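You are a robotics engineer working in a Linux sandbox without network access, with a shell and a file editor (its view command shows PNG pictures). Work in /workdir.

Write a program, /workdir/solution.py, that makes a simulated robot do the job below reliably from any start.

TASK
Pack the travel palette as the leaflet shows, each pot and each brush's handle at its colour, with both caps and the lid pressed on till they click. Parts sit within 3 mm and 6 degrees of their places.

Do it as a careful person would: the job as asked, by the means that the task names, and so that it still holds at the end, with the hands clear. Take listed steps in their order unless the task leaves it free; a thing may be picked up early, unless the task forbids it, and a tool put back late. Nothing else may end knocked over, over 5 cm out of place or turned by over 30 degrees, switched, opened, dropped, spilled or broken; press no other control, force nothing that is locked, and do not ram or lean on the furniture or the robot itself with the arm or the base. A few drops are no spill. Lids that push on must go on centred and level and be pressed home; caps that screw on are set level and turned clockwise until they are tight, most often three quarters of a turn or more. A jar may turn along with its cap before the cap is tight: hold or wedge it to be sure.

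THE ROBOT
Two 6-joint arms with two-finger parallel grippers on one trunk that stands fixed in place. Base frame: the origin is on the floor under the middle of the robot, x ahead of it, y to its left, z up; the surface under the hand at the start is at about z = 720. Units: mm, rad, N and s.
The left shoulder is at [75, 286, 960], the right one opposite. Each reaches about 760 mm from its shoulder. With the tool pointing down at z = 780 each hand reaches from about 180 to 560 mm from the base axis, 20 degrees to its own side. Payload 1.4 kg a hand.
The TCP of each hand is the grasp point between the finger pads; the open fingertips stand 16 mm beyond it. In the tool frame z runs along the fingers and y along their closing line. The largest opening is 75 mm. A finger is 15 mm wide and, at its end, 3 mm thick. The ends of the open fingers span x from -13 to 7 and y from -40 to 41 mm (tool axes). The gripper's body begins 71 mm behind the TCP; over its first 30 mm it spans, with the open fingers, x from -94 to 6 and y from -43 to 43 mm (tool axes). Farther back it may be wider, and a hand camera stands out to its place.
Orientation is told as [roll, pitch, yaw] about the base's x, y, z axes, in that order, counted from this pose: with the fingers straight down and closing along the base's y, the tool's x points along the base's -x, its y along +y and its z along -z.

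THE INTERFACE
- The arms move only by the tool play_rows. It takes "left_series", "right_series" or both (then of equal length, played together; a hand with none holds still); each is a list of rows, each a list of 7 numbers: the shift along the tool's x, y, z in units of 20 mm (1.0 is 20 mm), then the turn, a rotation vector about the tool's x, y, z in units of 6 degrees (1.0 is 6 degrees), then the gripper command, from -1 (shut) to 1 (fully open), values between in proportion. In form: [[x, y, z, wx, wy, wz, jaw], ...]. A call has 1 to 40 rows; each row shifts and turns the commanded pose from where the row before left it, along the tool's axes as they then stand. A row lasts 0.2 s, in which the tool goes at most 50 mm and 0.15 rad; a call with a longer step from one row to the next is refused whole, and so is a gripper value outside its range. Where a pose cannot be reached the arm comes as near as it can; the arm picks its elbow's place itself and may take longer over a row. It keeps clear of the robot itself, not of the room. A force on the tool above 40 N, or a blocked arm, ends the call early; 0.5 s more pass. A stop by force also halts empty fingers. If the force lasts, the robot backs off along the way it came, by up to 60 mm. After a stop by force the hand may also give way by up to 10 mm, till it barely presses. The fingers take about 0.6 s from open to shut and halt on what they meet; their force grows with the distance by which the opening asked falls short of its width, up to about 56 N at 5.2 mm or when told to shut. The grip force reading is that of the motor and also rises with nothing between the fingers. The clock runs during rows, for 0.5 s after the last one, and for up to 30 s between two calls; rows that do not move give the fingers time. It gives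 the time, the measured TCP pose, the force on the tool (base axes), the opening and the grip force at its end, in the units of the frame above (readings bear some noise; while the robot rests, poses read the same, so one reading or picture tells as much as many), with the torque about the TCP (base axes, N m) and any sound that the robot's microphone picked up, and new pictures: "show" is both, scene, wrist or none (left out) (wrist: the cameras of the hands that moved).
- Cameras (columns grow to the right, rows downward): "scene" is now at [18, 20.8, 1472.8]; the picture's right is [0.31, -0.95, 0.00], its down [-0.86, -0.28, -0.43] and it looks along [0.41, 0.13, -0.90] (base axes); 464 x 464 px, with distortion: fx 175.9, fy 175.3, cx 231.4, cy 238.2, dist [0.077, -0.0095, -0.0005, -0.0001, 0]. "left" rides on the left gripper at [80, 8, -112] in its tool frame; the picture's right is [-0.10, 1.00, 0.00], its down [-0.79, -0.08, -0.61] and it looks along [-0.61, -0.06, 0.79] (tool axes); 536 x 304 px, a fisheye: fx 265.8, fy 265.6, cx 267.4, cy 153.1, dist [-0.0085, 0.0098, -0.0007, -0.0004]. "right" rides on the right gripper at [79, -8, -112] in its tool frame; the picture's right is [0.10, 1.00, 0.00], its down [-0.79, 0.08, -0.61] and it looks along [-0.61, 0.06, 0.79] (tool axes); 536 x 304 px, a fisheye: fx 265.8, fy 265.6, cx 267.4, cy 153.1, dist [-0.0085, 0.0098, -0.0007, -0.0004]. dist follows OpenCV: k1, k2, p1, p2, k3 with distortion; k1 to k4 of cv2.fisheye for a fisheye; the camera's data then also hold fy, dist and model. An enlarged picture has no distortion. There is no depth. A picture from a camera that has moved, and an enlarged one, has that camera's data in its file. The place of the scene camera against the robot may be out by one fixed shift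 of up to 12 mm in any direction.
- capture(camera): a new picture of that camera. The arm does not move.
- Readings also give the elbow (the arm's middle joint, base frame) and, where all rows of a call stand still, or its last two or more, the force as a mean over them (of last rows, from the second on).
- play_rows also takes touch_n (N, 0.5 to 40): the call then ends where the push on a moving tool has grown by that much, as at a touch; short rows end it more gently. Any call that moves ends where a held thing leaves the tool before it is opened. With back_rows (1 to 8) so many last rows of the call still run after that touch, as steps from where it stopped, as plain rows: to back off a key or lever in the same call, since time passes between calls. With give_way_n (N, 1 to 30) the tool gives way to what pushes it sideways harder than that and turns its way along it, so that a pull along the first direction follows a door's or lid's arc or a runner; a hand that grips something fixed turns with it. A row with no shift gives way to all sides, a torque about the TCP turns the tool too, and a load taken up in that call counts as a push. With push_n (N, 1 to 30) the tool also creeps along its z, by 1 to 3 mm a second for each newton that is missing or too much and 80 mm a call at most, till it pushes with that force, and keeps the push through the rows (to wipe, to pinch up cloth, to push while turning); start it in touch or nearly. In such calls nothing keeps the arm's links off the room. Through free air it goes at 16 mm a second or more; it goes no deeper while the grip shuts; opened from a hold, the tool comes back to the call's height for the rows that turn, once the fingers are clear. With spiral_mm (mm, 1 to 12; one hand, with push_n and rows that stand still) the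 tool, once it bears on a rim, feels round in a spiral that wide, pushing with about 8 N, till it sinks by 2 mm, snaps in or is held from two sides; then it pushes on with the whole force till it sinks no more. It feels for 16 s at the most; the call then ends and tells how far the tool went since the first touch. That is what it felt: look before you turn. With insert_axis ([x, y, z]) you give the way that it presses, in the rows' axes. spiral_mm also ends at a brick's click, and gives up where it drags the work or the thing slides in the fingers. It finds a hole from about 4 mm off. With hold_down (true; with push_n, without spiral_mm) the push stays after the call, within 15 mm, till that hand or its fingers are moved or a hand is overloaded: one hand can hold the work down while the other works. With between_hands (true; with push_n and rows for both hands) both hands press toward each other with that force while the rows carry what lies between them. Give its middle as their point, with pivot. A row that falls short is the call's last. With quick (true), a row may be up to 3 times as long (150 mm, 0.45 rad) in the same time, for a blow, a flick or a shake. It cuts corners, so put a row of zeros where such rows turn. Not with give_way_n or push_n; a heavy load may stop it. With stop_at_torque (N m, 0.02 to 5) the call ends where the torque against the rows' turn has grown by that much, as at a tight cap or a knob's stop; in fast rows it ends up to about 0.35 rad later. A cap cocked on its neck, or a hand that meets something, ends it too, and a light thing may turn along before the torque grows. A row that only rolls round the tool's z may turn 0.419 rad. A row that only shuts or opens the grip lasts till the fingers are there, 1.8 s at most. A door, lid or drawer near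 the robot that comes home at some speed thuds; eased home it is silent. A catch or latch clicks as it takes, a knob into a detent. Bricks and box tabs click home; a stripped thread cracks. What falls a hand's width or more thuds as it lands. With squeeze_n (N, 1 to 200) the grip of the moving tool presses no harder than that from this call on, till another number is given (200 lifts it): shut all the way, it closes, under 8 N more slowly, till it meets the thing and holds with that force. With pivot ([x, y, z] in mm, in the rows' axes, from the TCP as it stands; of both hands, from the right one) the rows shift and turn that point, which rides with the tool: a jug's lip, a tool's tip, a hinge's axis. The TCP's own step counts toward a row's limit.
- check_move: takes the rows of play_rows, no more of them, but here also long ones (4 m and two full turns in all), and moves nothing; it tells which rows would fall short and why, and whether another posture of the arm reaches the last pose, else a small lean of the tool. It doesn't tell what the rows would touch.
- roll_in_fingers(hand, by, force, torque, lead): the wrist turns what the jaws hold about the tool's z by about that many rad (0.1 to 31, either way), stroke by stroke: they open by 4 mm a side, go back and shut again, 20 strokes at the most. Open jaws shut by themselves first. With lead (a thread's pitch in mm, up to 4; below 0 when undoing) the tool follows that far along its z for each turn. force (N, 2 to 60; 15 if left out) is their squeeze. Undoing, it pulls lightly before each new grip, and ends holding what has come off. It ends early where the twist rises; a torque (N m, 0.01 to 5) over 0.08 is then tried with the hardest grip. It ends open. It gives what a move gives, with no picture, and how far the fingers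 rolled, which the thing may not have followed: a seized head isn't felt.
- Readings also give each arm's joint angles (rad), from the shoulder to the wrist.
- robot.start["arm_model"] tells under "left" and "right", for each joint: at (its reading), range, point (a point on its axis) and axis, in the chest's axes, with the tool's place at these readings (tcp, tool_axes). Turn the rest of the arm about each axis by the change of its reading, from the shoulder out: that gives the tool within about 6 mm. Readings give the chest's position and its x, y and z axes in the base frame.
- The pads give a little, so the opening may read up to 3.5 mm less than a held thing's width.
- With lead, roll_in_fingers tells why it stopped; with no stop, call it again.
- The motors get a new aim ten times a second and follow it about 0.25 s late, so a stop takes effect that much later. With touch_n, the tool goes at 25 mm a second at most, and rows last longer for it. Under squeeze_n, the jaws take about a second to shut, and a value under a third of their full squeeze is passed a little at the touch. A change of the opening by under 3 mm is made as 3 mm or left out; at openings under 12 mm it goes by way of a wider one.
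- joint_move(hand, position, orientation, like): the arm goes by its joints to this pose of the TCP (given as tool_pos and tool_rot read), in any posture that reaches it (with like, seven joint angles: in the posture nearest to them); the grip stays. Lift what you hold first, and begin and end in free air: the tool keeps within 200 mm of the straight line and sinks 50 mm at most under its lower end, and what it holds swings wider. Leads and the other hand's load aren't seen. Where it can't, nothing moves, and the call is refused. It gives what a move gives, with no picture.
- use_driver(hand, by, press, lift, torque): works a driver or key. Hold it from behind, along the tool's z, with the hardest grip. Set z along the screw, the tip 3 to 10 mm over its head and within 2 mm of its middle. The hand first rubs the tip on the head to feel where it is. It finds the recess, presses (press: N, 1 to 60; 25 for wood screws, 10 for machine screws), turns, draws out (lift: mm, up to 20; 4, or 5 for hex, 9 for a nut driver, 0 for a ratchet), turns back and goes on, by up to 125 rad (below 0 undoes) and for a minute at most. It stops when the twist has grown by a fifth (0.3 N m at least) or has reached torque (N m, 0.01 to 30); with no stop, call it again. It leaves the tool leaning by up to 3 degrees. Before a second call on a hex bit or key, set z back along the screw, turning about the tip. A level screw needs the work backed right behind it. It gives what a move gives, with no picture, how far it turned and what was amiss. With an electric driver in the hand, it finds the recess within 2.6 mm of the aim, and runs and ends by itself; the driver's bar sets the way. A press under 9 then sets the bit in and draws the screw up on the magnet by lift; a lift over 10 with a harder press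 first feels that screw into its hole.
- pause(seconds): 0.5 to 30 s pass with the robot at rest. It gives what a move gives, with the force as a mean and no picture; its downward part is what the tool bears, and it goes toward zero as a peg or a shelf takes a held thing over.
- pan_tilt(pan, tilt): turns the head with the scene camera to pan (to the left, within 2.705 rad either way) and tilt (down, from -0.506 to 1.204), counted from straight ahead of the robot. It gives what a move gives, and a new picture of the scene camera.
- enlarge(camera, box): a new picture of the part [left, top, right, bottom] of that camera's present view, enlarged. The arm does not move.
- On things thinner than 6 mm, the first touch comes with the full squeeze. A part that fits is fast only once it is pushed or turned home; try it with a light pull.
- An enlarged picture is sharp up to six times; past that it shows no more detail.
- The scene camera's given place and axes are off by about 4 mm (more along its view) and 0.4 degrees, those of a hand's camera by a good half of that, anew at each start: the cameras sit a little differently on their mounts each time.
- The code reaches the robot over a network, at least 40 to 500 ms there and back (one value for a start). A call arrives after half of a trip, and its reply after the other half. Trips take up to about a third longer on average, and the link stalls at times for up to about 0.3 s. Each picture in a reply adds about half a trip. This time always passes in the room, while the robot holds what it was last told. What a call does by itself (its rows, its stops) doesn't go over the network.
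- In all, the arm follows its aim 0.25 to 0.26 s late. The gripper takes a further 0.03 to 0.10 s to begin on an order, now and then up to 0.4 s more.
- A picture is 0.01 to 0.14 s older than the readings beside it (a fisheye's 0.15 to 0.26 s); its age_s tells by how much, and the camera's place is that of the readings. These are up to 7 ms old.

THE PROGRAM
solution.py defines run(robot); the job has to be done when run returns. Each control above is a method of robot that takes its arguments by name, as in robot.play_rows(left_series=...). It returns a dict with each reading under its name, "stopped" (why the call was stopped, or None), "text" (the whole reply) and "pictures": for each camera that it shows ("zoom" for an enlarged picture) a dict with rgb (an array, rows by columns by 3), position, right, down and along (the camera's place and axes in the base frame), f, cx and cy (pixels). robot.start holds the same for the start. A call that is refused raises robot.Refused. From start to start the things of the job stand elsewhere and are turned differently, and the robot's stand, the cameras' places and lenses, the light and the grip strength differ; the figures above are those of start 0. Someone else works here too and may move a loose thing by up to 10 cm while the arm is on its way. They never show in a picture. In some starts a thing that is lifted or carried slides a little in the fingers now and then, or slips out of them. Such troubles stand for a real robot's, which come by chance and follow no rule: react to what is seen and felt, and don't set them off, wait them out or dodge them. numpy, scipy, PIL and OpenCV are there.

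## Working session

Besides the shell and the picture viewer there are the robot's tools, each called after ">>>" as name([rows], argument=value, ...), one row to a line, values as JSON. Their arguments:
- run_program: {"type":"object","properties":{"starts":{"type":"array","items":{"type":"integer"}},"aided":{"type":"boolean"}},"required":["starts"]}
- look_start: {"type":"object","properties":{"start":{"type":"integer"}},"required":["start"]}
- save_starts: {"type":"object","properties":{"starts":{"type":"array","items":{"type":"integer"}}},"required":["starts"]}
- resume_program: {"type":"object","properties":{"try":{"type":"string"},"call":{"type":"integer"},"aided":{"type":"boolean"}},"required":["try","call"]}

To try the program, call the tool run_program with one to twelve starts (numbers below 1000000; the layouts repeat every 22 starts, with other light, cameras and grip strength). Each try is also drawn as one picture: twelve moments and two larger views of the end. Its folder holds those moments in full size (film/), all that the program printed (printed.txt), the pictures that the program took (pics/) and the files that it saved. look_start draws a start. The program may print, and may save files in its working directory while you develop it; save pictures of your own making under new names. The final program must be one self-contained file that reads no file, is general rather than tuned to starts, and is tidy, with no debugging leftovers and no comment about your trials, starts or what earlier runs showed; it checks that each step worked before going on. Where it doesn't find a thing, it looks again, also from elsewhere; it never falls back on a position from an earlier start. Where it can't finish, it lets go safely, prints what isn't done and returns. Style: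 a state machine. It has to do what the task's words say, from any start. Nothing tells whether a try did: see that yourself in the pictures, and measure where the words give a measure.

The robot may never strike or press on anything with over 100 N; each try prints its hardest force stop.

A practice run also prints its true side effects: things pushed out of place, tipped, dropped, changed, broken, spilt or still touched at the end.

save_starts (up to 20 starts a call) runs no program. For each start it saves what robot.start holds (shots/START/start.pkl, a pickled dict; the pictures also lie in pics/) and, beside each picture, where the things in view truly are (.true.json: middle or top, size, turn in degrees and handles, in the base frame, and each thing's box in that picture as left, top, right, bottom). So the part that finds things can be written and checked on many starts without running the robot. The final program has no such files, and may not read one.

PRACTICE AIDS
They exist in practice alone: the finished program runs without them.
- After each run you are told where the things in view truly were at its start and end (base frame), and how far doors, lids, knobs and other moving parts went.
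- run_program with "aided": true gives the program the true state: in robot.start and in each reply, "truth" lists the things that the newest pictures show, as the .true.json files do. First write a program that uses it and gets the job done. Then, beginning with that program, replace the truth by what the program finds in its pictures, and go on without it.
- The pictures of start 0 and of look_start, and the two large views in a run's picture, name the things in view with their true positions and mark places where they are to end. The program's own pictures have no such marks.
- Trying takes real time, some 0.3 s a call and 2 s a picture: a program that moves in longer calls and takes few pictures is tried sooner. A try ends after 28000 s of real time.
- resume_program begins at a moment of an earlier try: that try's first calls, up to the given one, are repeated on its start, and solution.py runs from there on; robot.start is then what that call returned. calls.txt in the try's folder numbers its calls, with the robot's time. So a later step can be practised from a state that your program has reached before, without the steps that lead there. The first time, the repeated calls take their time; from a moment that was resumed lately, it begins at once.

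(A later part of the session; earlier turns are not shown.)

```bash
cd /workdir/dev/src; cat f_arm.py
```

```text
# ---------------------------------------------------------------- the arms

class Trouble(Exception):
    """A step didn't go as planned."""


# A finger in the tool's frame, from its tip back: z, far side x, thickness. Its near side is straight.
FINGER = np.array([(16, -5, 2.2), (12, -8, 2.6), (8, -11.9, 3.3), (4, -15.5, 4.0), (0, -18.7, 4.75),
                   (-6, -22.5, 5.8), (-12, -26.5, 6.8), (-25, -45, 12.15), (-40, -70, 18.6),
                   (-54, -94, 24.1), (-66, -94, 27)])
FINGER_NEAR, FULL_OPENING = 5.8, 75.0
GRIPPER_BODY = (-94, 7, -62, 62, -100, -60)
# Links' masses (kg) for the gravity term of the error model: upper arm, forearm, wrist, roll, gripper.
MASSES = (1.4, 1.0, 0.45, 0.4, 0.7)
# The joints' stiffness (N mm / rad), and by how much each trails its command for friction.
STIFFNESS = np.array([80e3, 80e3, 80e3, 10e3, 10e3, 10e3])
FRICTION = np.array([1.2, 5.5, 1.5, 2.2, 1.8, 1.5]) * 1e-3
# The shelf that the arms stand on, and balls (x, y, z, radius) about the hand that must keep off it;
# the last three lie on the camera's line of sight.
SHELF = np.array([-100, 163, -435, 435, 829, 855])
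HAND_BALLS = np.array([(0, 0, 0, 38), (80, 8, -112, 20), (80, -8, -112, 20), (-40, 0, -130, 50), (0, 0, -170, 50)]
                      + [(x, y, -85, 34) for x in (0, -60) for y in (45, -45)]
                      + [(x, 0, 44 - 2 * x, -6.5) for x in (50, 60, 70)])
CLEARANCE = 22.0
# Parts of a hand camera's picture that show the fingers and what lies under the camera.
CLOSE, WIDE = (124, 0, 412, 180), (80, 0, 456, 180)


def finger_slices(opening, side):
    return np.array([[(x, side * (opening / 2 + y), z) for x in (far, FINGER_NEAR) for y in (0, thick)]
                     for z, far, thick in FINGER])


def finger_outline(opening):
    """The fingers' edges as their own camera sees them against the background."""
    edges = []
    for side in (1, -1):
        slices = finger_slices(opening, side)
        edges += [segment(a, b, 3) for a, b in zip(slices[1:9, 3], slices[2:10, 3])]
        edges += [segment(a, b, 3) for a, b in zip(slices[2:6, 0], slices[3:7, 0])]
    points, tangents = joined(edges)
    return lambda pose, eye: (pose(points), tangents @ pose.R.T)


def apply(matrices, vectors):
    return np.einsum("...ij,...j->...i", matrices, vectors)


def skew(v):
    return np.cross(np.eye(3), v[..., None, :])


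class Linkage:
    """An arm's nominal kinematics, for many postures at once."""
    JOINTS = [0, 1, 3, 4, 5, 6]

    def __init__(self, start, hand):
        model, chest = start["arm_model"][hand], np.array(start["chest position"])
        self.at, self.limits, points, axes = (np.array(model[key])[self.JOINTS] for key in ("at", "range", "point", "axis"))
        self.points, self.axes = points + chest, unit(axes)
        u, _, v = np.linalg.svd(np.array(model["tool_axes"]).T)
        self.tool = Pose(np.array(model["tcp"]) + chest, u @ v)

    def chain(self, q):
        """The tool's positions and rotations, and the joints' points and axes."""
        R, shift, points, axes = np.tile(np.eye(3), (len(q), 1, 1)), np.zeros((len(q), 3)), [], []
        for point, axis, angle in zip(self.points, self.axes, (q - self.at).T):
            points.append(R @ point + shift)
            axes.append(R @ axis)
            cross, angle = skew(axis), angle[:, None, None]
            R = R @ (np.eye(3) + np.sin(angle) * cross + (1 - np.cos(angle)) * (cross @ cross))
            shift = points[-1] - R @ point
        return R @ self.tool.p + shift, R @ self.tool.R, np.stack(points, 1), np.stack(axes, 1)

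    def pose(self, q):
        p, R, _, _ = self.chain(q[None])
        return Pose(p[0], R[0])

    def shelf_room(self, q):
        p, R, _, _ = self.chain(q)
        centres = p[:, None] + HAND_BALLS[:, :3] @ R.transpose(0, 2, 1)
        outside = np.maximum(SHELF[0::2] - centres, centres - SHELF[1::2]).clip(0)
        return (norm(outside, axis=2) - HAND_BALLS[:, 3]).min(1)

    def slack(self, q):
        """How far each posture is from a joint's end, a stretched elbow or a shoulder that leans back."""
        return np.c_[q - self.limits[:, 0], self.limits[:, 1] - q, q[:, 2] - 0.33, q[:, 1] + 0.33].min(1)

    @staticmethod
    def jacobian(p, points, axes):
        return np.concatenate([np.cross(axes, p[:, None] - points), axes], 2).transpose(0, 2, 1)

    def first_guess(self, p, R):
        def heading(v):
            return np.arctan2(v[..., 1], v[..., 0])
        q = np.tile([0, 0.7, 1.3, 1.3, self.at[4], 0], (len(p), 1))
        swung = heading(p - 200 * R[:, :, 2] - self.points[0]) - heading(self.points[3] - self.points[0])
        q[:, 0] = self.at[0] + swung * np.sign(self.axes[0, 2])
        rolled = heading(R[:, :, 1]) - heading(self.tool.R[:, 1]) - swung
        q[:, 5] = self.at[5] + rolled * np.sign(self.axes[5, 2])
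        q[:, [0, 5]] = (q[:, [0, 5]] + np.pi) % (2 * np.pi) - np.pi
        return q

    def solve(self, p, R, q=None, rounds=12):
        """Joint angles for tool poses, and by how much they miss."""
        q = self.first_guess(p, R) if q is None else q
        weight = np.r_[1, 1, 1, 200, 200, 200]
        for _ in range(rounds):
            reached, rotation, points, axes = self.chain(q)
            miss = np.c_[p - reached, turn_of(R @ rotation.transpose(0, 2, 1))] * weight
            if np.abs(miss).max() < 0.02:
                break
            J = self.jacobian(reached, points, axes) * weight[:, None]
            Jt = J.transpose(0, 2, 1)
            step = np.linalg.solve(Jt @ J + 30 * np.eye(6), Jt @ miss[..., None])[..., 0]
            q = np.clip(q + step / np.maximum(1, np.abs(step).max(1, keepdims=True) / 0.4), *self.limits.T)
        return q, norm(miss, axis=1)

    def error_terms(self, q, lash):
        """How the tool's true pose differs from its reading for one unit of each error of the arm."""
        p, R, points, axes = self.chain(q)
        J = self.jacobian(p, points, axes)
        centres = np.stack([points[:, 1:3].mean(1), points[:, 2:4].mean(1), points[:, 4], points[:, 5],
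                            p - R @ [40, 0, 90]], 1)
        moments = np.cross(centres[:, None] - points[:, :, None], -9.81e-3 * Z) * np.triu(np.ones((6, 5)), -1)[..., None]
        load = np.einsum("njmk,m,njk->nj", moments, MASSES, axes)[:, None]
        rigid = np.zeros((len(q), 6, 14))
        rigid[:, :, :6] = np.eye(6)
        rigid[:, :3, 3:6] = -skew(p - points[:, 0])
        rigid[:, 3:, 6:9] = rigid[:, :3, 9:12] = R
        rigid[:, :3, 12:] = unit(np.diff(points[:, 1:4], axis=1)).transpose(0, 2, 1)
        ripples = [J * wave(2 * q[:, None]) for wave in (np.sin, np.cos)]
        return np.concatenate([J, J, J * load, J * np.tanh(load / 0.05), J * lash, *ripples, rigid], 2)


# Deviations of those errors: passing ones, joint offsets, sag, play under load, play on reversal,
# ripple, the base's shift and tilt, the hand's turn and shift on the wrist, and the links' lengths.
PASSING = np.array([0.0025, 0.002, 0.003, 0.003, 0.002, 0.005])
ERROR_SPREAD = np.r_[PASSING, [0.035] * 6, 0, 0.003, 0.006, 0.02, 0.02, 0, 0, 0, 0, 0.01, 0.003, 0,
                     0.003, 0.0015, 0.0015, 0.0015, 0.002, 0.005, [0.003] * 12,
                     [7] * 3, [0.008] * 3, [0.004] * 3, [1.5] * 3, 2, 2]


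class Arm:
    """Moves one arm to true poses in the world, by way of a learnt model of its errors."""

    def __init__(self, robot, hand):
        self.robot, self.hand = robot, hand
        self.side = 1 if hand == "left" else -1
        self.links = Linkage(robot.start, hand)
        self.errors, self.doubt = np.zeros(len(ERROR_SPREAD)), np.diag(ERROR_SPREAD ** 2)
        self.q, self.lash = self.links.at, np.zeros(6)
        self.read(robot.start)
        self.wish, self.drag, self.command, self.jaw = self.q, np.zeros(6), self.reading, 1.0
        self.mount = self.given_mount = self.reading.inv @ camera_pose(robot.start["pictures"][hand])
        self.balance, self.calibrated = np.ones(3), False
        self.least_opening, self.clicked, self.journeys = None, False, 1

    # ---- where the tool is

    def read(self, reply):
        self.opening, self.push = reply[self.hand + "_opening"], reply[self.hand + "_contact_force"][2]
        self.take_joints(np.array(reply[self.hand + "_joint angles"])[Linkage.JOINTS])

    def take_joints(self, q):
        keep = np.ones(len(self.errors))
        keep[:6] = np.exp(-(np.abs(q - self.q) + 0.3 * norm(q - self.q) + 0.002) / 0.15)
        self.errors = self.errors * keep
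        self.doubt *= np.outer(keep, keep)
        self.doubt[:6, :6] += np.diag(PASSING ** 2 * (1 - keep[:6] ** 2))
        self.lash, self.q = self.lash_at(q), q
        self.reading, self.terms = self.links.pose(q), self.links.error_terms(q[None], self.lash)[0]

    def lash_at(self, q):
        return np.clip(self.lash + (q - self.q) / 0.006, -1, 1)

    @property
    def tool(self):
        return self.reading.nudged(self.terms @ self.errors)

    @property
    def camera(self):
        return self.tool @ self.mount

    def learn(self, seen, true, information, leeway):
        """Updates the error model: a thing was seen at one pose and is, within a leeway, at another."""
        weight = np.linalg.solve(np.eye(6) + information @ np.diag(np.square(leeway)), information)
        lever = np.eye(6)
        lever[:3, 3:] = -skew(seen.p - self.tool.p)
        H, in_hand, before = lever @ self.terms, self.tool.inv @ seen, self.errors
        gain = self.doubt @ H.T @ np.linalg.solve(np.eye(6) + weight @ H @ self.doubt @ H.T, weight)
        for _ in range(3):
            self.errors = before + gain @ ((true - self.tool @ in_hand) + H @ (self.errors - before))
        self.doubt = self.doubt - gain @ H @ self.doubt
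        self.doubt = (self.doubt + self.doubt.T) / 2

    def lasting_errors(self, q):
        return self.links.error_terms(q, np.zeros(6))[:, :, 6:] @ self.errors[6:]

    def postures(self, p, R):
        """Joint angles that truly bring the tool to these poses, and whether the arm can take them."""
        q, _ = self.links.solve(p, R, rounds=7)
        error = self.lasting_errors(q)
        q, miss = self.links.solve(p - error[:, :3], turn(-error[:, 3:]) @ R, q, rounds=7)
        return q, (miss < 1) & (self.links.slack(q) > 0.03) & (self.links.shelf_room(q) > 6)

    def posture_near(self, pose):
        """Joint angles for a pose or, if need be, for one that is farther in or out or more upright."""
        outward = unit((pose.p - self.links.points[0]) * [1, 1, 0])
        righting = turn_of(swing(pose.axis, 0.2 * outward - Z))
        changes = itertools.product(range(-120, 121, 5), (0, 0.1, 0.25, 0.5, 1))
        shifts, shares = np.array(sorted(changes, key=lambda change: abs(change[0]) + 150 * change[1])).T
        q, possible = self.postures(pose.p + np.outer(shifts, outward), turn(np.outer(shares, righting)) @ pose.R)
        if not possible.any():
            raise Trouble("the %s arm can't get there" % self.hand)
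        return q[possible.argmax()]

    def joints_for(self, pose):
        """What the joints will read when the tool is truly at a pose nearby."""
        q = self.q
        for _ in range(4):
            errors = self.errors.copy()
            errors[:6] *= np.exp(-np.abs(q - self.q) / 0.15)
            reading = pose.nudged(-self.links.error_terms(q[None], self.lash_at(q))[0] @ errors)
            q = (q + 3 * self.links.solve(reading.p[None], reading.R[None], q[None])[0][0]) / 4
        return q

    # ---- moving

    def play(self, wishes, **options):
        """Plays one row for each set of joint angles, leading each joint by its friction."""
        rows, before = [], (self.wish, self.drag, self.command)
        for wish in wishes:
            self.drag = np.clip(self.drag + (wish - self.wish) / 0.0015, -1, 1)
            command = self.links.pose(wish + self.drag * FRICTION)
            step, self.wish, self.command = self.command.inv @ command, wish, command
            rows.append([float(v) for v in (*step.p / 20, *turn_of(step.R) / (6 * DEG), self.jaw)])
        try:
            reply = self.robot.play_rows(**{self.hand + "_series": rows}, **options)
        except self.robot.Refused as refusal:
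            self.wish, self.drag, self.command = before
            raise Trouble("a move of the %s arm was refused: %s" % (self.hand, refusal))
        self.read(reply)
        self.clicked |= any(word in str(reply.get("heard")) for word in ("snap", "click"))
        fault = reply["stopped"] or next((line for line in reply["text"].splitlines() if "out of reach" in line), None)
        if fault:
            self.drag, self.journeys = np.zeros(6), 0
            self.reckon(1)
        if self.least_opening and self.opening < self.least_opening:
            self.least_opening = None
            raise Trouble("the part slipped out of the %s hand" % self.hand)
        if fault:
            raise Trouble("the %s arm was held up: %s" % (self.hand, fault))

    def follow(self, *legs):
        """Commands legs (joint angles, mm a row) that are straight in the joints, with a rest after each."""
        wishes, last = [], self.wish
        for wish, pace in legs:
            wish = np.clip(wish, self.links.limits[:, 0] + 0.02, self.links.limits[:, 1] - 0.02)
            p, R, _, _ = self.links.chain(np.linspace(last, wish, 9))
            turns = norm(turn_of(R[1:] @ R[:-1].transpose(0, 2, 1)), axis=1)
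            count = max(8 * norm(np.diff(p, axis=0), axis=1).max() / pace, 8 * turns.max() / 0.11,
                        np.abs(wish - last).max() / 0.13)
            wishes += [*np.linspace(last, wish, int(count) + 2)[1:], wish]
            last = wish
        for first in range(0, len(wishes), 40):
            self.play(wishes[first:first + 40])

    def travel(self, pose, ground, load=np.zeros((0, 3)), height=0.0):
        """Rises over all that is in the way, goes across and comes down at a pose; load is in the tool's frame."""
        start, points = self.tool, np.vstack([self.outline(FULL_OPENING), load])
        for _ in range(10):
            ends = [self.posture_near(end.shifted(Z * max(height - end.p[2], 0))) for end in (start, pose)]
            q = np.linspace(*ends, 50)
            (p, R, _, _), error = self.links.chain(q), self.lasting_errors(q)
            p, R = p + error[:, :3], turn(error[:, 3:]) @ R
            swept = p[:, None] + points @ R.transpose(0, 2, 1)
            lack = (ground.under(swept, 15) - swept[..., 2]).max(1) + CLEARANCE
            lack = np.maximum(lack, 15 * (self.links.shelf_room(q) < 5))
            if lack.max() < 1:
                break
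            height = max(height, p[lack.argmax(), 2]) + lack.max() + 1
        else:
            raise Trouble("the %s arm has no free way" % self.hand)
        legs = [(ends[1], 35)] + [(self.posture_near(pose), 18)] * bool(height > pose.p[2])
        if height > start.p[2]:
            legs[:0] = [(self.joints_for(start.shifted(Z * min(height - start.p[2], 20))), 12), (ends[0], 20)]
        self.follow(*legs)
        self.journeys += 1
        self.reckon(1 / self.journeys)

    def reckon(self, share):
        """Rows only add to the robot's command, so where that stands is averaged from where the arm comes to rest."""
        self.wish = self.wish + share * (self.q - self.wish)
        self.command = self.links.pose(self.wish + self.drag * FRICTION)

    def step(self, pose, pace=6):
        """Goes to a true pose nearby, making up for what the joints have fallen short so far."""
        short = norm((self.links.pose(self.wish) - self.reading) * [1, 1, 1, 200, 200, 200])
        self.follow((self.joints_for(pose) + (self.wish - self.q) / max(short / 9, 1), pace))

    def settle(self, pose, tolerance, tries=3):
        for _ in range(tries):
            self.step(pose)
            miss = pose - self.tool
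            if norm(miss[:2]) < tolerance and abs(miss[2]) < 2 and norm(miss[3:]) < 0.012 * tolerance:
                break

    def lower(self, height):
        """Lowers the tool straight down till it is at a height or bears on something; gives the gap that is left."""
        start, lead, free_push, sunk = self.tool, self.wish - self.q, max(self.push, 0), 0.0
        while self.tool.p[2] - height > 0.7:
            sunk += min(self.tool.p[2] - height, 3.5)
            self.follow((self.joints_for(start.shifted(-Z * sunk)) + lead, 4))
            if sunk - (start.p[2] - self.tool.p[2]) > 8 or self.push > free_push + 4.5:
                break
        return self.tool.p[2] - height

    def press(self):
        """Pushes straight down ever harder till something clicks; tells whether it did."""
        for force in (10, 16, 22, 28, 33):
            if not self.clicked:
                p, _, points, axes = self.links.chain(self.q[None])
                self.follow((self.q - self.links.jacobian(p, points, axes)[0, 2] * force / STIFFNESS, 7))
        return self.clicked

    def relax(self):
        """Takes the push off the tool without moving it."""
        self.follow((self.q + np.clip(self.wish - self.q, -FRICTION, FRICTION), 15))

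    def set_opening(self, opening, **options):
        self.jaw, self.least_opening = float(np.clip(2 * opening / FULL_OPENING - 1, -1, 1)), None
        self.play([self.wish] * 2, **options)

    # ---- seeing

    def look(self, box):
        """A view from the hand's camera, with the hand itself masked."""
        picture = self.robot.enlarge(camera=self.hand, box=list(box))["pictures"]["zoom"]
        reading = camera_pose(picture) @ self.given_mount.inv
        self.take_joints(self.links.solve(reading.p[None], reading.R[None], self.q[None])[0][0])
        view = View(picture, self.camera, self.balance)
        view.cover(view.free, self.tool(corners_of(GRIPPER_BODY)), 6)
        for side in (1, -1):
            slices = self.tool(finger_slices(self.opening, side))
            for pair in zip(slices, slices[1:]):
                view.cover(view.free, np.vstack(pair), 5 if self.calibrated else 14)
        return view

    def find_fingers(self, view):
        """Corrects the camera's place on its mount by where the open fingers show in a view."""
        outline = finger_outline(self.opening)
        start = slide_edges(view, outline, self.tool, 20, view.whole)
        fit = fit_edges(view, outline, start, spread(3, 0.002), (6, 4, 2, 2), view.whole, self.tool)
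        shift = self.tool.inv(fit.pose.p)
        if fit.support < 0.75 or norm(shift) > 16:
            return False
        self.mount = self.mount.shifted(-shift)
        view.pose = self.camera
        return True

    def outline(self, opening):
        """Points of the hand that may touch something, in the tool's frame."""
        points = []
        for side in (1, -1):
            slices = finger_slices(opening, side)
            share = np.linspace(0, len(slices) - 1, 17)
            points += [np.stack([np.interp(share, np.arange(len(slices)), slices[:, corner, k]) for k in range(3)], 1)
                       for corner in range(4)]
        points.append(joined(rectangle(*GRIPPER_BODY[:4], GRIPPER_BODY[5], 5))[0])
        points.append(self.mount(corners_of((-17, 17, -17, 17, -24, 4))))
        return np.vstack(points)
```

```bash
cd /workdir/dev/src; cat g_plan.py; sed -n 1,260p h_task.py
```

```text
# ---------------------------------------------------------------- planning

WIDTH = {"pot": 34.3, "cap": 34.6, "brush": 9.2, "lid": 13.3}
SQUEEZE = {"pot": 25, "cap": 25, "brush": 20, "lid": 45}
PLACING_LEAN = {"pot": 28 * DEG, "cap": 18 * DEG, "brush": 30 * DEG, "lid": 15 * DEG}
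STEP_COST, NO_WAY, HOVER = 3.0, 1e3, 45.0


def opening_to_take(part):
    return WIDTH[part.kind] + (15 if part.kind != "lid" else 26)


def opening_to_leave(part):
    return WIDTH[part.kind] + (7 if part.kind != "brush" else 5)


def grips(part, raised):
    """Poses of the tool in the part's frame; a brush that is raised on ribs can be taken deeper."""
    def grip(R, point, depth):
        return Pose(point - R[:, 2] * depth, R)

    def over(tip_z, pitch, depth):
        """Takes an upright thing about its axis, the lowest of the fingertips at tip_z."""
        lift = (16 - depth) * np.cos(pitch) + 5.5 * abs(np.sin(pitch))
        return grip(tool_axes(0, pitch), Z * (tip_z + lift), depth)
    pitches = np.radians(np.arange(-30, 53, 5))
    if part.kind == "cap":
        return [over(2.5 - CAP_HALF, pitch * DEG, 11) for pitch in range(-65, 61, 5)]
    if part.kind == "lid":
        return [over(2.5 - HANDLE_HALF[2], pitch, 9) for pitch in pitches]
    if part.kind == "brush":
        depth = 11 if raised else 14
        return [grip(swing(X, Z) @ tool_axes(yaw, pitch), Z * station, depth)
                for yaw in (0, np.pi) for pitch in pitches for station in (-20, -5)]
    upright = [over(15.5 - POT_HALF, pitch, 4 if pitch < 38 * DEG else 8) for pitch in pitches]
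    lying = [grip(tool_axes(0, side * pitch * DEG), Z * 3, 7) for side in (1, -1) for pitch in range(55, 141, 5)]
    by_ends = [grip(turn(Y * side * np.pi / 2) @ tool_axes(yaw * DEG, pitch * DEG), Z * part.shape.z[[0, -1]].mean(), 10)
               for side in (1, -1) for yaw in (90, -90) for pitch in (-15, 0, 15, 25, 33, 40, 47)]
    return upright + lying + by_ends


def alike(part, pose):
    """All poses that put the part in the same place."""
    if part.kind == "brush":
        return [pose]
    if part.kind == "lid":
        return [pose, pose @ Pose(R=turn(Z * np.pi))]
    if abs(pose.axis[2]) < 0.5:
        across = unit(np.cross(Z, pose.axis))
        return [Pose(pose.p, np.c_[np.cross(y, pose.axis), y, pose.axis]) for y in (across, -across)]
    return [Pose(pose.p, swing(Z, pose.axis) @ turn(Z * spin)) for spin in np.radians(np.arange(0, 360, 12))]


def aligned(part, pose, like):
    """Of the poses that put the part in the same place, the one that is turned most like another."""
    if part.kind == "lid":
        return min(alike(part, pose), key=lambda other: norm((other - like)[3:]))
    return Pose(pose.p, swing(like.axis, pose.axis) @ like.R)


def between_pads(part, pose):
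    """A part's pose in the tool's frame once the closing pads have centred and squared it."""
    if part.kind == "lid":
        across = pose.R[:, 1] * np.sign(pose.R[1, 1])
    elif abs(pose.axis[1]) > 0.7:
        return pose
    else:
        across = unit(Y - pose.axis * pose.axis[1])
    return Pose(pose.p * [1, 0, 1], swing(across, Y) @ pose.R)


@dataclass
class Move:
    """One pick and place: the part's poses before and after, and the tool's pose in the part's frame."""
    arm: Arm
    grip: Pose
    source: Pose
    place: Pose
    final: bool
    opening: float


class Planner:
    """Finds the cheapest chain of moves that takes a part to its place."""

    def __init__(self, arms, ground, part, shunned):
        self.arms, self.ground, self.part, self.shunned = arms, ground, part, shunned
        self.grips = grips(part, part.pose.p[2] - ground.under(part.pose([0, 0, -12]), 10) > 9)

    def costs(self, arm, p, R, opening):
        """What it costs to have the tool at these poses: for reach, lean and want of room."""
        cost = np.full(len(p), NO_WAY)
        index = np.flatnonzero((R[:, 2, 2] < -0.62) & (norm((p - 240 * R[:, :, 2] - arm.links.points[0])[:, :2], axis=1) < 590))
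        points = p[index, None] + arm.outline(opening) @ R[index].transpose(0, 2, 1)
        room = {margin: (points[..., 2] - self.ground.under(points, margin)).min(1) for margin in (1, 3, 6, 10)}
        crowding = 2.5 * (room[3] < 1) + 0.8 * (room[6] < 1) + 0.3 * (room[10] < 1)
        index, crowding = index[room[1] > 0.5], crowding[room[1] > 0.5]
        if len(index):
            p, R = p[index], R[index]
            q, possible = arm.postures(p + HOVER * Z, R)
            low = arm.links.solve(p - arm.lasting_errors(q)[:, :3], arm.links.chain(q)[1], q, rounds=3)[0]
            shelf = np.minimum(arm.links.shelf_room(q), arm.links.shelf_room(low))
            slack = np.minimum(arm.links.slack(q), arm.links.slack(low))
            lean = np.arccos(np.clip(-R[:, 2, 2], -1, 1))
            total = (crowding + (lean / (28 * DEG)) ** 2 + 0.3 * (R[:, 2, 0] > 0.05) + 0.25 * q[:, 5] ** 2
                     + 10 * np.clip(0.95 - q[:, 2], 0, 1) ** 2 + 12 * np.clip(0.3 - slack, 0, 1) ** 2
                     + 3 * np.clip(1 - shelf / 35, 0, 1))
            for other, pose in self.shunned:
                similar = (norm(p - pose.p, axis=1) < 25) & (np.sum(R * pose.R, axis=(1, 2)) > 2.9)
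                total += 4 * (similar & (other is arm))
            cost[index] = np.where(possible & (slack > 0.05) & (shelf > 8), total, NO_WAY)
        return cost

    def table(self, arm, poses, opening, extra=0.0):
        """For each grip, the cheapest of these poses of the part: costs and poses."""
        R, p = np.array([pose.R for pose in poses])[:, None], np.array([pose.p for pose in poses])[:, None]
        tool_p = p + apply(R, np.array([grip.p for grip in self.grips]))
        tool_R = R @ np.array([grip.R for grip in self.grips])
        cost = self.costs(arm, tool_p.reshape(-1, 3), tool_R.reshape(-1, 3, 3), opening).reshape(len(poses), -1)
        cost += np.reshape(extra, (-1, 1))
        return cost.min(0), [poses[i] for i in cost.argmin(0)]

    def spots(self, count):
        """Free, flat spots on the board that are near to both arms."""
        grid = np.array(list(itertools.product(np.arange(-139, 140, 20), np.arange(-410, 200, 10), [0])), float)
        points = self.ground.board(grid)
        points = points[self.ground.under(points, 24) < BOARD_Z + 1]
        reach = np.max([norm((points - arm.links.points[0])[:, :2], axis=1) for arm in self.arms], axis=0)
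        chosen = []
        for point in points[np.argsort(reach + 60 * (self.ground.under(points, 55) > BOARD_Z + LIP + 2))]:
            if len(chosen) < count and all(norm(point - other) > 45 for other in chosen):
                chosen.append(point)
        return chosen

    def set_on(self, spot, R):
        return Pose(spot - Z * (self.part.shape.hull @ R[2]).min(), R)

    def stations(self, count):
        """Resting places on the way: the poses there, and (pose, cost) for each way to set the part down."""
        stations, toppled = [], self.part.pose.axis[2] < 0.5
        for spot in self.spots(count):
            upright = alike(self.part, self.set_on(spot, np.eye(3)))
            leans = (0, -8, 8, -16, 16) if toppled else (0, -12, 12, -24, 24) if leaning(self.part.pose) else (0,)
            stations.append((upright, [(self.set_on(spot, pose.R @ turn(Y * lean * DEG)), (lean / 10) ** 2)
                                       for pose in upright for lean in leans]))
            for heading in np.radians(np.arange(0, 360, 30)) if toppled else ():
                lying = alike(self.part, self.set_on(spot, turn(Z * heading) @ swing(Z, X)))
                leans = (0,) if self.part.pose.axis[2] > -0.5 else (0, -10, 10)
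                stations.append((lying, [(self.set_on(spot, pose.R @ turn(Y * lean * DEG)), (lean / 10) ** 2)
                                         for pose in lying for lean in leans]))
        return stations

    def first_move(self, goal, opening, spots=0):
        """The first move of the cheapest chain by way of so many spots, and the chain's cost."""
        part = self.part
        goals = alike(part, goal)
        if part.kind == "brush":
            goals = [aligned(part, goal, part.pose)]
        stations = [(alike(part, part.pose), []), *self.stations(spots), ([], [(pose, 0) for pose in goals])]
        steepness = np.array([angle_between((goals[0] @ grip).axis, -Z) for grip in self.grips]) / PLACING_LEAN[part.kind]
        best, first = np.full((len(stations),) * 2, NO_WAY), {}
        for arm in self.arms:
            leave = {i: self.table(arm, poses, opening_to_take(part) if i else opening)
                     for i, (poses, _) in enumerate(stations) if poses}
            arrive = {j: self.table(arm, [way[0] for way in ways], opening_to_leave(part), [way[1] for way in ways])
                      for j, (_, ways) in enumerate(stations) if ways}
            for i, j in itertools.product(leave, arrive):
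                final = j == len(stations) - 1
                total = leave[i][0] + arrive[j][0] + STEP_COST
                total += final * (np.minimum(steepness, 3) ** 4 + 12 * (i == 0 and leaning(part.pose)))
                k = total.argmin()
                if total[k] < best[i, j]:
                    best[i, j] = total[k]
                    first[i, j] = Move(arm, self.grips[k], leave[i][1][k], arrive[j][1][k], final, opening)
        rest = np.r_[np.full(len(stations) - 1, NO_WAY), 0]
        for _ in range(4):
            rest = np.minimum(rest, (best + rest).min(1))
        j = 1 + (best[0] + rest)[1:].argmin()
        return (first[0, j], rest[0]) if rest[0] < NO_WAY else (None, NO_WAY)

    def plan(self, goal):
        """The next move toward a goal, or None. Where there is no other way, the fingers open less, or even graze."""
        narrow = opening_to_leave(self.part)
        for opening in (opening_to_take(self.part), narrow, narrow - 5):
            move, cost = self.first_move(goal, opening)
            for spots in () if self.part.slim else (2, 6):
                if cost > 2 * STEP_COST + (0.5 if spots == 2 else 14):
                    move, cost = self.first_move(goal, opening, spots)
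            if move:
                move.opening = max(opening, narrow)
                return move


# ---------------------------------------------------------------- the head

class Head:
    """The scene camera; the tray tells by how much its given pose is off."""

    def __init__(self, robot):
        self.robot, self.correction, self.balance, self.wide = robot, Pose(), np.ones(3), None

    def face(self, point):
        pan = float(np.arctan2(point[1] - 60, point[0]))
        self.wide = self.robot.pan_tilt(pan=pan, tilt=1.0)["pictures"]["scene"]

    def look(self, frame, area):
        """An enlarged view of an area (x0, x1, y0, y1) in a frame, with the robot's shelf masked."""
        wide = self.wide
        local = (self.correction @ camera_pose(wide)).inv(frame(corners_of((*area, 0, 10))))
        matrix = np.array([[wide["f"], 0, wide["cx"]], [0, wide["fy"], wide["cy"]], [0, 0, 1]])
        pixels = cv2.projectPoints(local, np.zeros(3), np.zeros(3), matrix, np.array(wide["dist"]))[0][:, 0]
        box = np.clip(np.r_[pixels.min(0), pixels.max(0)], 0, len(wide["rgb"]) - 1)
        picture = self.robot.enlarge(camera="scene", box=[int(v) for v in box])["pictures"]["zoom"]
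        view = View(picture, self.correction @ camera_pose(picture), self.balance)
        view.cover(view.free, self.correction(corners_of(SHELF)))
        return view


# ---------------------------------------------------------------- the job

TRAY_AREA = (-170, 170, -190, 190)
SURVEY_AREAS = (TRAY_AREA, (-200, 240, -470, -170), (-170, 170, 170, 480))
TRAY_TURNS = np.radians(np.arange(-12, 13, 3))
STOWED = {"aside": (300, 440, 930, 30 * DEG), "parked": (30, 590, 950, 90 * DEG)}
FOUND = 1.05
# How far above its place a part is still clear of what takes it, and how far above it may come to bear.
ENTRY = {"pot": DECK - WELL_FLOOR, "cap": 8.0, "brush": RIB_TOP - NOTCH + 2, "lid": LIP - LEDGE}
BEARING = {"pot": 4.0, "cap": 5.5, "brush": 3.5, "lid": 5.5}
# Where a part is aimed, from its place, each time that it doesn't go in.
NUDGES = np.array([(0, 0, 0), (0, 0, 0), (1.5, 0, 0), (-1.5, 0, 0), (0, 1.5, 0), (0, -1.5, 0)])
MOST_ATTEMPTS, MOST_TROUBLES = 14, 20


class Packer:
    """The state machine: each state is a method that gives the next one."""

    def __init__(self, robot):
        self.robot, self.head, self.parts = robot, Head(robot), leaflet_parts()
        self.arms = [Arm(robot, "left"), Arm(robot, "right")]
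        self.stowed = {arm: None for arm in self.arms}
        self.ground = Ground(Pose(), np.full(Ground.SIZE, BOARD_Z + 80, np.float32))
        self.board = self.tray = self.arm = self.part = self.move = self.held = None
        self.shunned, self.audited, self.troubles, self.misses = [], False, 0, 0

    def run(self):
        state = self.find_tray
        while state and self.troubles < MOST_TROUBLES + 4:
            try:
                state = state()
            except (Trouble, self.robot.Refused, np.linalg.LinAlgError, cv2.error) as trouble:
                print("Trouble in %s: %s" % (state.__name__, trouble))
                self.troubles += 1
                state = self.recover
        undone = [part.name for part in self.parts if not part.packed]
        print("Not done: " + ", ".join(undone) if undone else "The palette is packed.")

    # ---- the world

    def others(self, part):
        return [other for other in self.parts if other is not part and other.pose is not None]

    def pot_under(self, cap):
        return next(part for part in self.parts if part.kind == "pot" and part.paint == cap.paint)

    def set_tray(self, pose):
        """Takes note of where the tray stands; what is packed goes with it."""
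        tray = Pose([*pose.p[:2], BOARD_Z], swing(pose.axis, Z) @ pose.R)
        for part in self.parts:
            if part.packed:
                part.pose = tray @ self.tray.inv @ part.pose
        self.board, self.tray = self.board or tray, tray
        self.ground = Ground.bare(self.board, tray)

    def goal(self, part):
        """A part's place in the world; a cap's is on its pot, which has some play in its well."""
        goal = self.tray @ part.goal
        if part.kind == "cap":
            play = (self.pot_under(part).pose.p - goal.p) * [1, 1, 0]
            goal = goal.shifted(play / max(norm(play), 1))
        return goal

    def support(self, part):
        """What a part may rest on."""
        return self.ground.with_parts([other for other in self.others(part) if other.packed or other.kind == "brush"])

    def seated(self, part, pose):
        """The nearest pose in which a part rests level on something, or None."""
        if leaning(pose) or part.kind == "brush":
            return None
        goal = self.goal(part) if part.kind != "cap" or self.pot_under(part).packed else None
        if goal and norm((pose.p - goal.p) * [1, 1, 0.5 if part.snaps else 2]) < 8:
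            return squared(Pose([*pose.p[:2], goal.p[2]], pose.R)) if part.clicked == part.snaps else None
        return self.support(part).seated(part, pose)

    def in_place(self, part):
        miss = part.pose - aligned(part, self.goal(part), part.pose)
        if part.snaps:
            return part.clicked and norm(miss[:2]) < 12
        if part.kind == "pot":
            return norm(miss[:2]) < 3 and -4 < miss[2] < 2.5 and norm(miss[3:]) < 5 * DEG
        return norm(miss[:3]) < (2 if part.attempts < 3 else 2.6) and norm(miss[3:]) < 3 * DEG

    def as_planned(self):
        """Takes the part's newest pose into the move; tells whether the plan still suits it."""
        source = aligned(self.part, self.part.pose, self.move.source)
        change, self.move.source = source - self.move.source, source
        return norm(change[:3]) < 10 and norm(change[3:]) < 0.2

    def aim(self):
        """The tool's pose that puts the held part at its place."""
        move, part = self.move, self.part
        place = aligned(part, self.goal(part), move.place).shifted(NUDGES[self.misses]) if move.final else move.place
        return aligned(part, place, place @ move.grip @ self.held) @ self.held.inv

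    # ---- moving about

    def travel(self, pose):
        self.stowed[self.arm] = None
        if self.held is None:
            self.arm.travel(pose, self.ground.with_parts(self.others(None)))
        else:
            load = self.held(np.vstack([self.part.shape.skin, *self.part.shape.solids]))
            self.arm.travel(pose, self.ground.with_parts(self.others(self.part)), load)

    def stow(self, arm, where):
        """Takes an arm to the side ("aside") or out of the head's sight ("parked")."""
        if self.stowed[arm] not in (where, "parked"):
            x, y, z, yaw = STOWED[where]
            pose = Pose([x, arm.side * y, z], tool_axes(arm.side * yaw, 0))
            arm.travel(pose, self.ground.with_parts(self.others(None)), height=860)
            self.stowed[arm] = where

    def call_on(self, arm):
        """Makes room for an arm, which is to work next."""
        self.arm = arm
        self.stow(next(other for other in self.arms if other is not arm), "aside")

    def viewpoint(self, point, height, turned=0.0, least_pitch=0.0):
        """A pose at a height over the board from which the hand's camera sees a point, or None."""
        arm, poses = self.arm, []
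        offset = point - arm.links.points[0]
        for extra, pitch in itertools.product((0, 45, -45, 90, -90), np.arange(least_pitch, 50 * DEG, 5 * DEG)):
            R = tool_axes(np.arctan2(offset[1], offset[0]) + turned + extra * DEG, pitch)
            eye, ray = R @ arm.mount.p, R @ [-0.48, 0, 0.88]
            poses.append(Pose(point - eye - ray * (point[2] - eye[2] - BOARD_Z - height) / ray[2], R))
        q, possible = arm.postures(np.array([pose.p for pose in poses]), np.array([pose.R for pose in poses]))
        possible &= (q[:, 2] > 0.6) & (arm.links.shelf_room(q) > 30)
        return poses[possible.argmax()] if possible.any() else None

    # ---- looking

    def unhidden(self, view, part):
        """The mask of a view without the parts that may hide this one (or the tray, for None)."""
        free = view.free.copy()
        for other in self.others(part):
            if part is None or view.depth(other.pose.p) < view.depth(part.pose.p) - 8:
                view.cover(free, other.pose(other.shape.hull), 4)
        return free

    def sight_tray(self, view, doubtful=False):
        """Finds the tray in a view, where it is expected or within a hand's width of that."""
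        free = self.unhidden(view, None)
        if view.shows(TRAY_MARKS(self.tray, view.pose.p)[0], free).sum() < 50:
            return None
        fits = [Fit(self.tray)]
        for reach in () if doubtful else (14, 50):
            if fits[-1].support < 0.72:
                near = slide_edges(view, TRAY_MARKS, self.tray, reach, free)
                fits.append(fit_tray(view, near, spread(10, 0.04), free))
        rough = fits[-1].support < 0.72 and search_tray(view, self.tray, 110, TRAY_TURNS)
        if rough:
            fits.append(fit_tray(view, rough, spread(30, 0.1), free, 8))
        fit = max(fits, key=lambda fit: fit.support)
        return fit if fit.support > 0.55 and fit.matched > 60 else None

    def anchor(self, view):
        """Learns the arm's errors from the tray, if a view shows enough of it."""
        arm = self.arm
        fit = self.sight_tray(view, not arm.calibrated)
        if fit is None:
            return False
        if not arm.calibrated:
            gains = white_balance(view, fit.pose)
            arm.balance = arm.balance if gains is None else gains
        elif norm((fit.pose.p - self.tray.p)[:2]) > 20:
            if fit.support < 0.75:
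                return False
            self.set_tray(fit.pose)
        arm.learn(fit.pose, self.tray, fit.information, np.r_[[0.2] * 3, [0.001] * 3])
        view.pose = arm.camera
        return True

    def sight_near(self, view, part, slack):
        """Finds a part within some mm of its last known pose; in deep shadow its edges alone tell."""
        free, ground = self.unhidden(view, part), self.support(part)
        known = part.pose if ground.uneven(part.pose.p) else squared(part.pose)
        reach = int(np.clip(slack * view.f / view.depth(known.p), 3, 24))
        starts = known, slide_edges(view, part.shape.edges, known, reach, free)
        fits = [fit_resting(view, part, start, ground, free) for start in starts]
        if part.slim:
            poses = [known.nudged(np.r_[0, 0, 0, Z * angle * DEG]) for angle in (0, -2, 2, -5, 5)]
        else:
            poses = [known] + ground.stances(part, known.p, 9) * (slack > 10 or part.kind == "cap")
        fits += best_stances(view, part, poses, ground, free, slack)
        if slack > 10 and not part.slim:
            slid = fit_resting(view, part, match_colours(view, part, [known], slack, free)[0][1], ground, free)
            fits += [fit_freely(view, part, fit, free) for fit in (slid, max(fits, key=lambda fit: fit.score))]
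        fits = [fit for fit in fits if fit.score > FOUND or fit.support > (0.55 if fit.score > 0.6 else 0.85)]
        return max(fits, key=lambda fit: fit.merit, default=None)

    def sight(self, view, part, slack):
        """Finds a part near its last known pose or, failing that, anywhere in a view."""
        fit = part.pose and self.sight_near(view, part, slack)
        if fit:
            return fit
        twins = [other for other in self.others(part) if other.paint == part.paint and other.slim == part.slim]
        return next((fit for fit in search_part(view, part, self.support(part), view.free)
                     if fit.score > FOUND and fit.support > 0.5
                     and all(norm(fit.pose.p - twin.pose.p) > 22 for twin in twins if not twin.lost)), None)

    def still_there(self, view, part):
        """Whether a view shows a packed part at its place; what is under a cap or the lid can't have left."""
        if any(other.clicked and (other.kind == "lid" or (part.kind, part.paint) == ("pot", other.paint)) for other in self.parts):
            return True
        fit = self.sight_near(view, part, 5)
        return fit is not None and norm(np.cross(fit.pose.p - part.pose.p, unit(part.pose.p - view.pose.p))) < 4

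    def track(self, slack, wide=False):
        """Measures the part while it isn't held, and learns from the tray or from what the part rests on."""
        arm, part = self.arm, self.part
        view = arm.look(WIDE if wide or part.kind == "brush" else CLOSE)
        anchored = self.anchor(view)
        fit = self.sight(view, part, slack)
        part.lost = fit is None
        if part.lost:
            return False
        known, part.pose = part.pose, fit.pose
        if part.kind == "brush":
            return True
        free, leans = self.unhidden(view, part), leaning(fit.pose)
        fit = fit_part(view, part, fit.pose, spread(10, 0.1), free)
        in_hand, rest = arm.tool.inv @ fit.pose, not leans and self.seated(part, fit.pose)
        if rest and not anchored:
            stayed = known is not None and norm(rest.p - known.p) < 12 and not part.slim
            across, tilt = 3 if stayed else 300, 0.05 if part.slim else 0.015
            arm.learn(fit.pose, Pose([*(known if stayed else rest).p[:2], rest.p[2]], rest.R), fit.information,
                      np.array([across, across, 1, tilt, tilt, 3]))
            view.pose = arm.camera
        part.pose = arm.tool @ in_hand
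        rest = not leans and self.seated(part, part.pose)
        if rest:
            level = fit_part(view, part, part.pose, spread([8, 8, 0.05], [0.001, 0.001, 0.1]), free, rest)
            part.pose = level.pose if level.support > fit.support - 0.15 else part.pose
```

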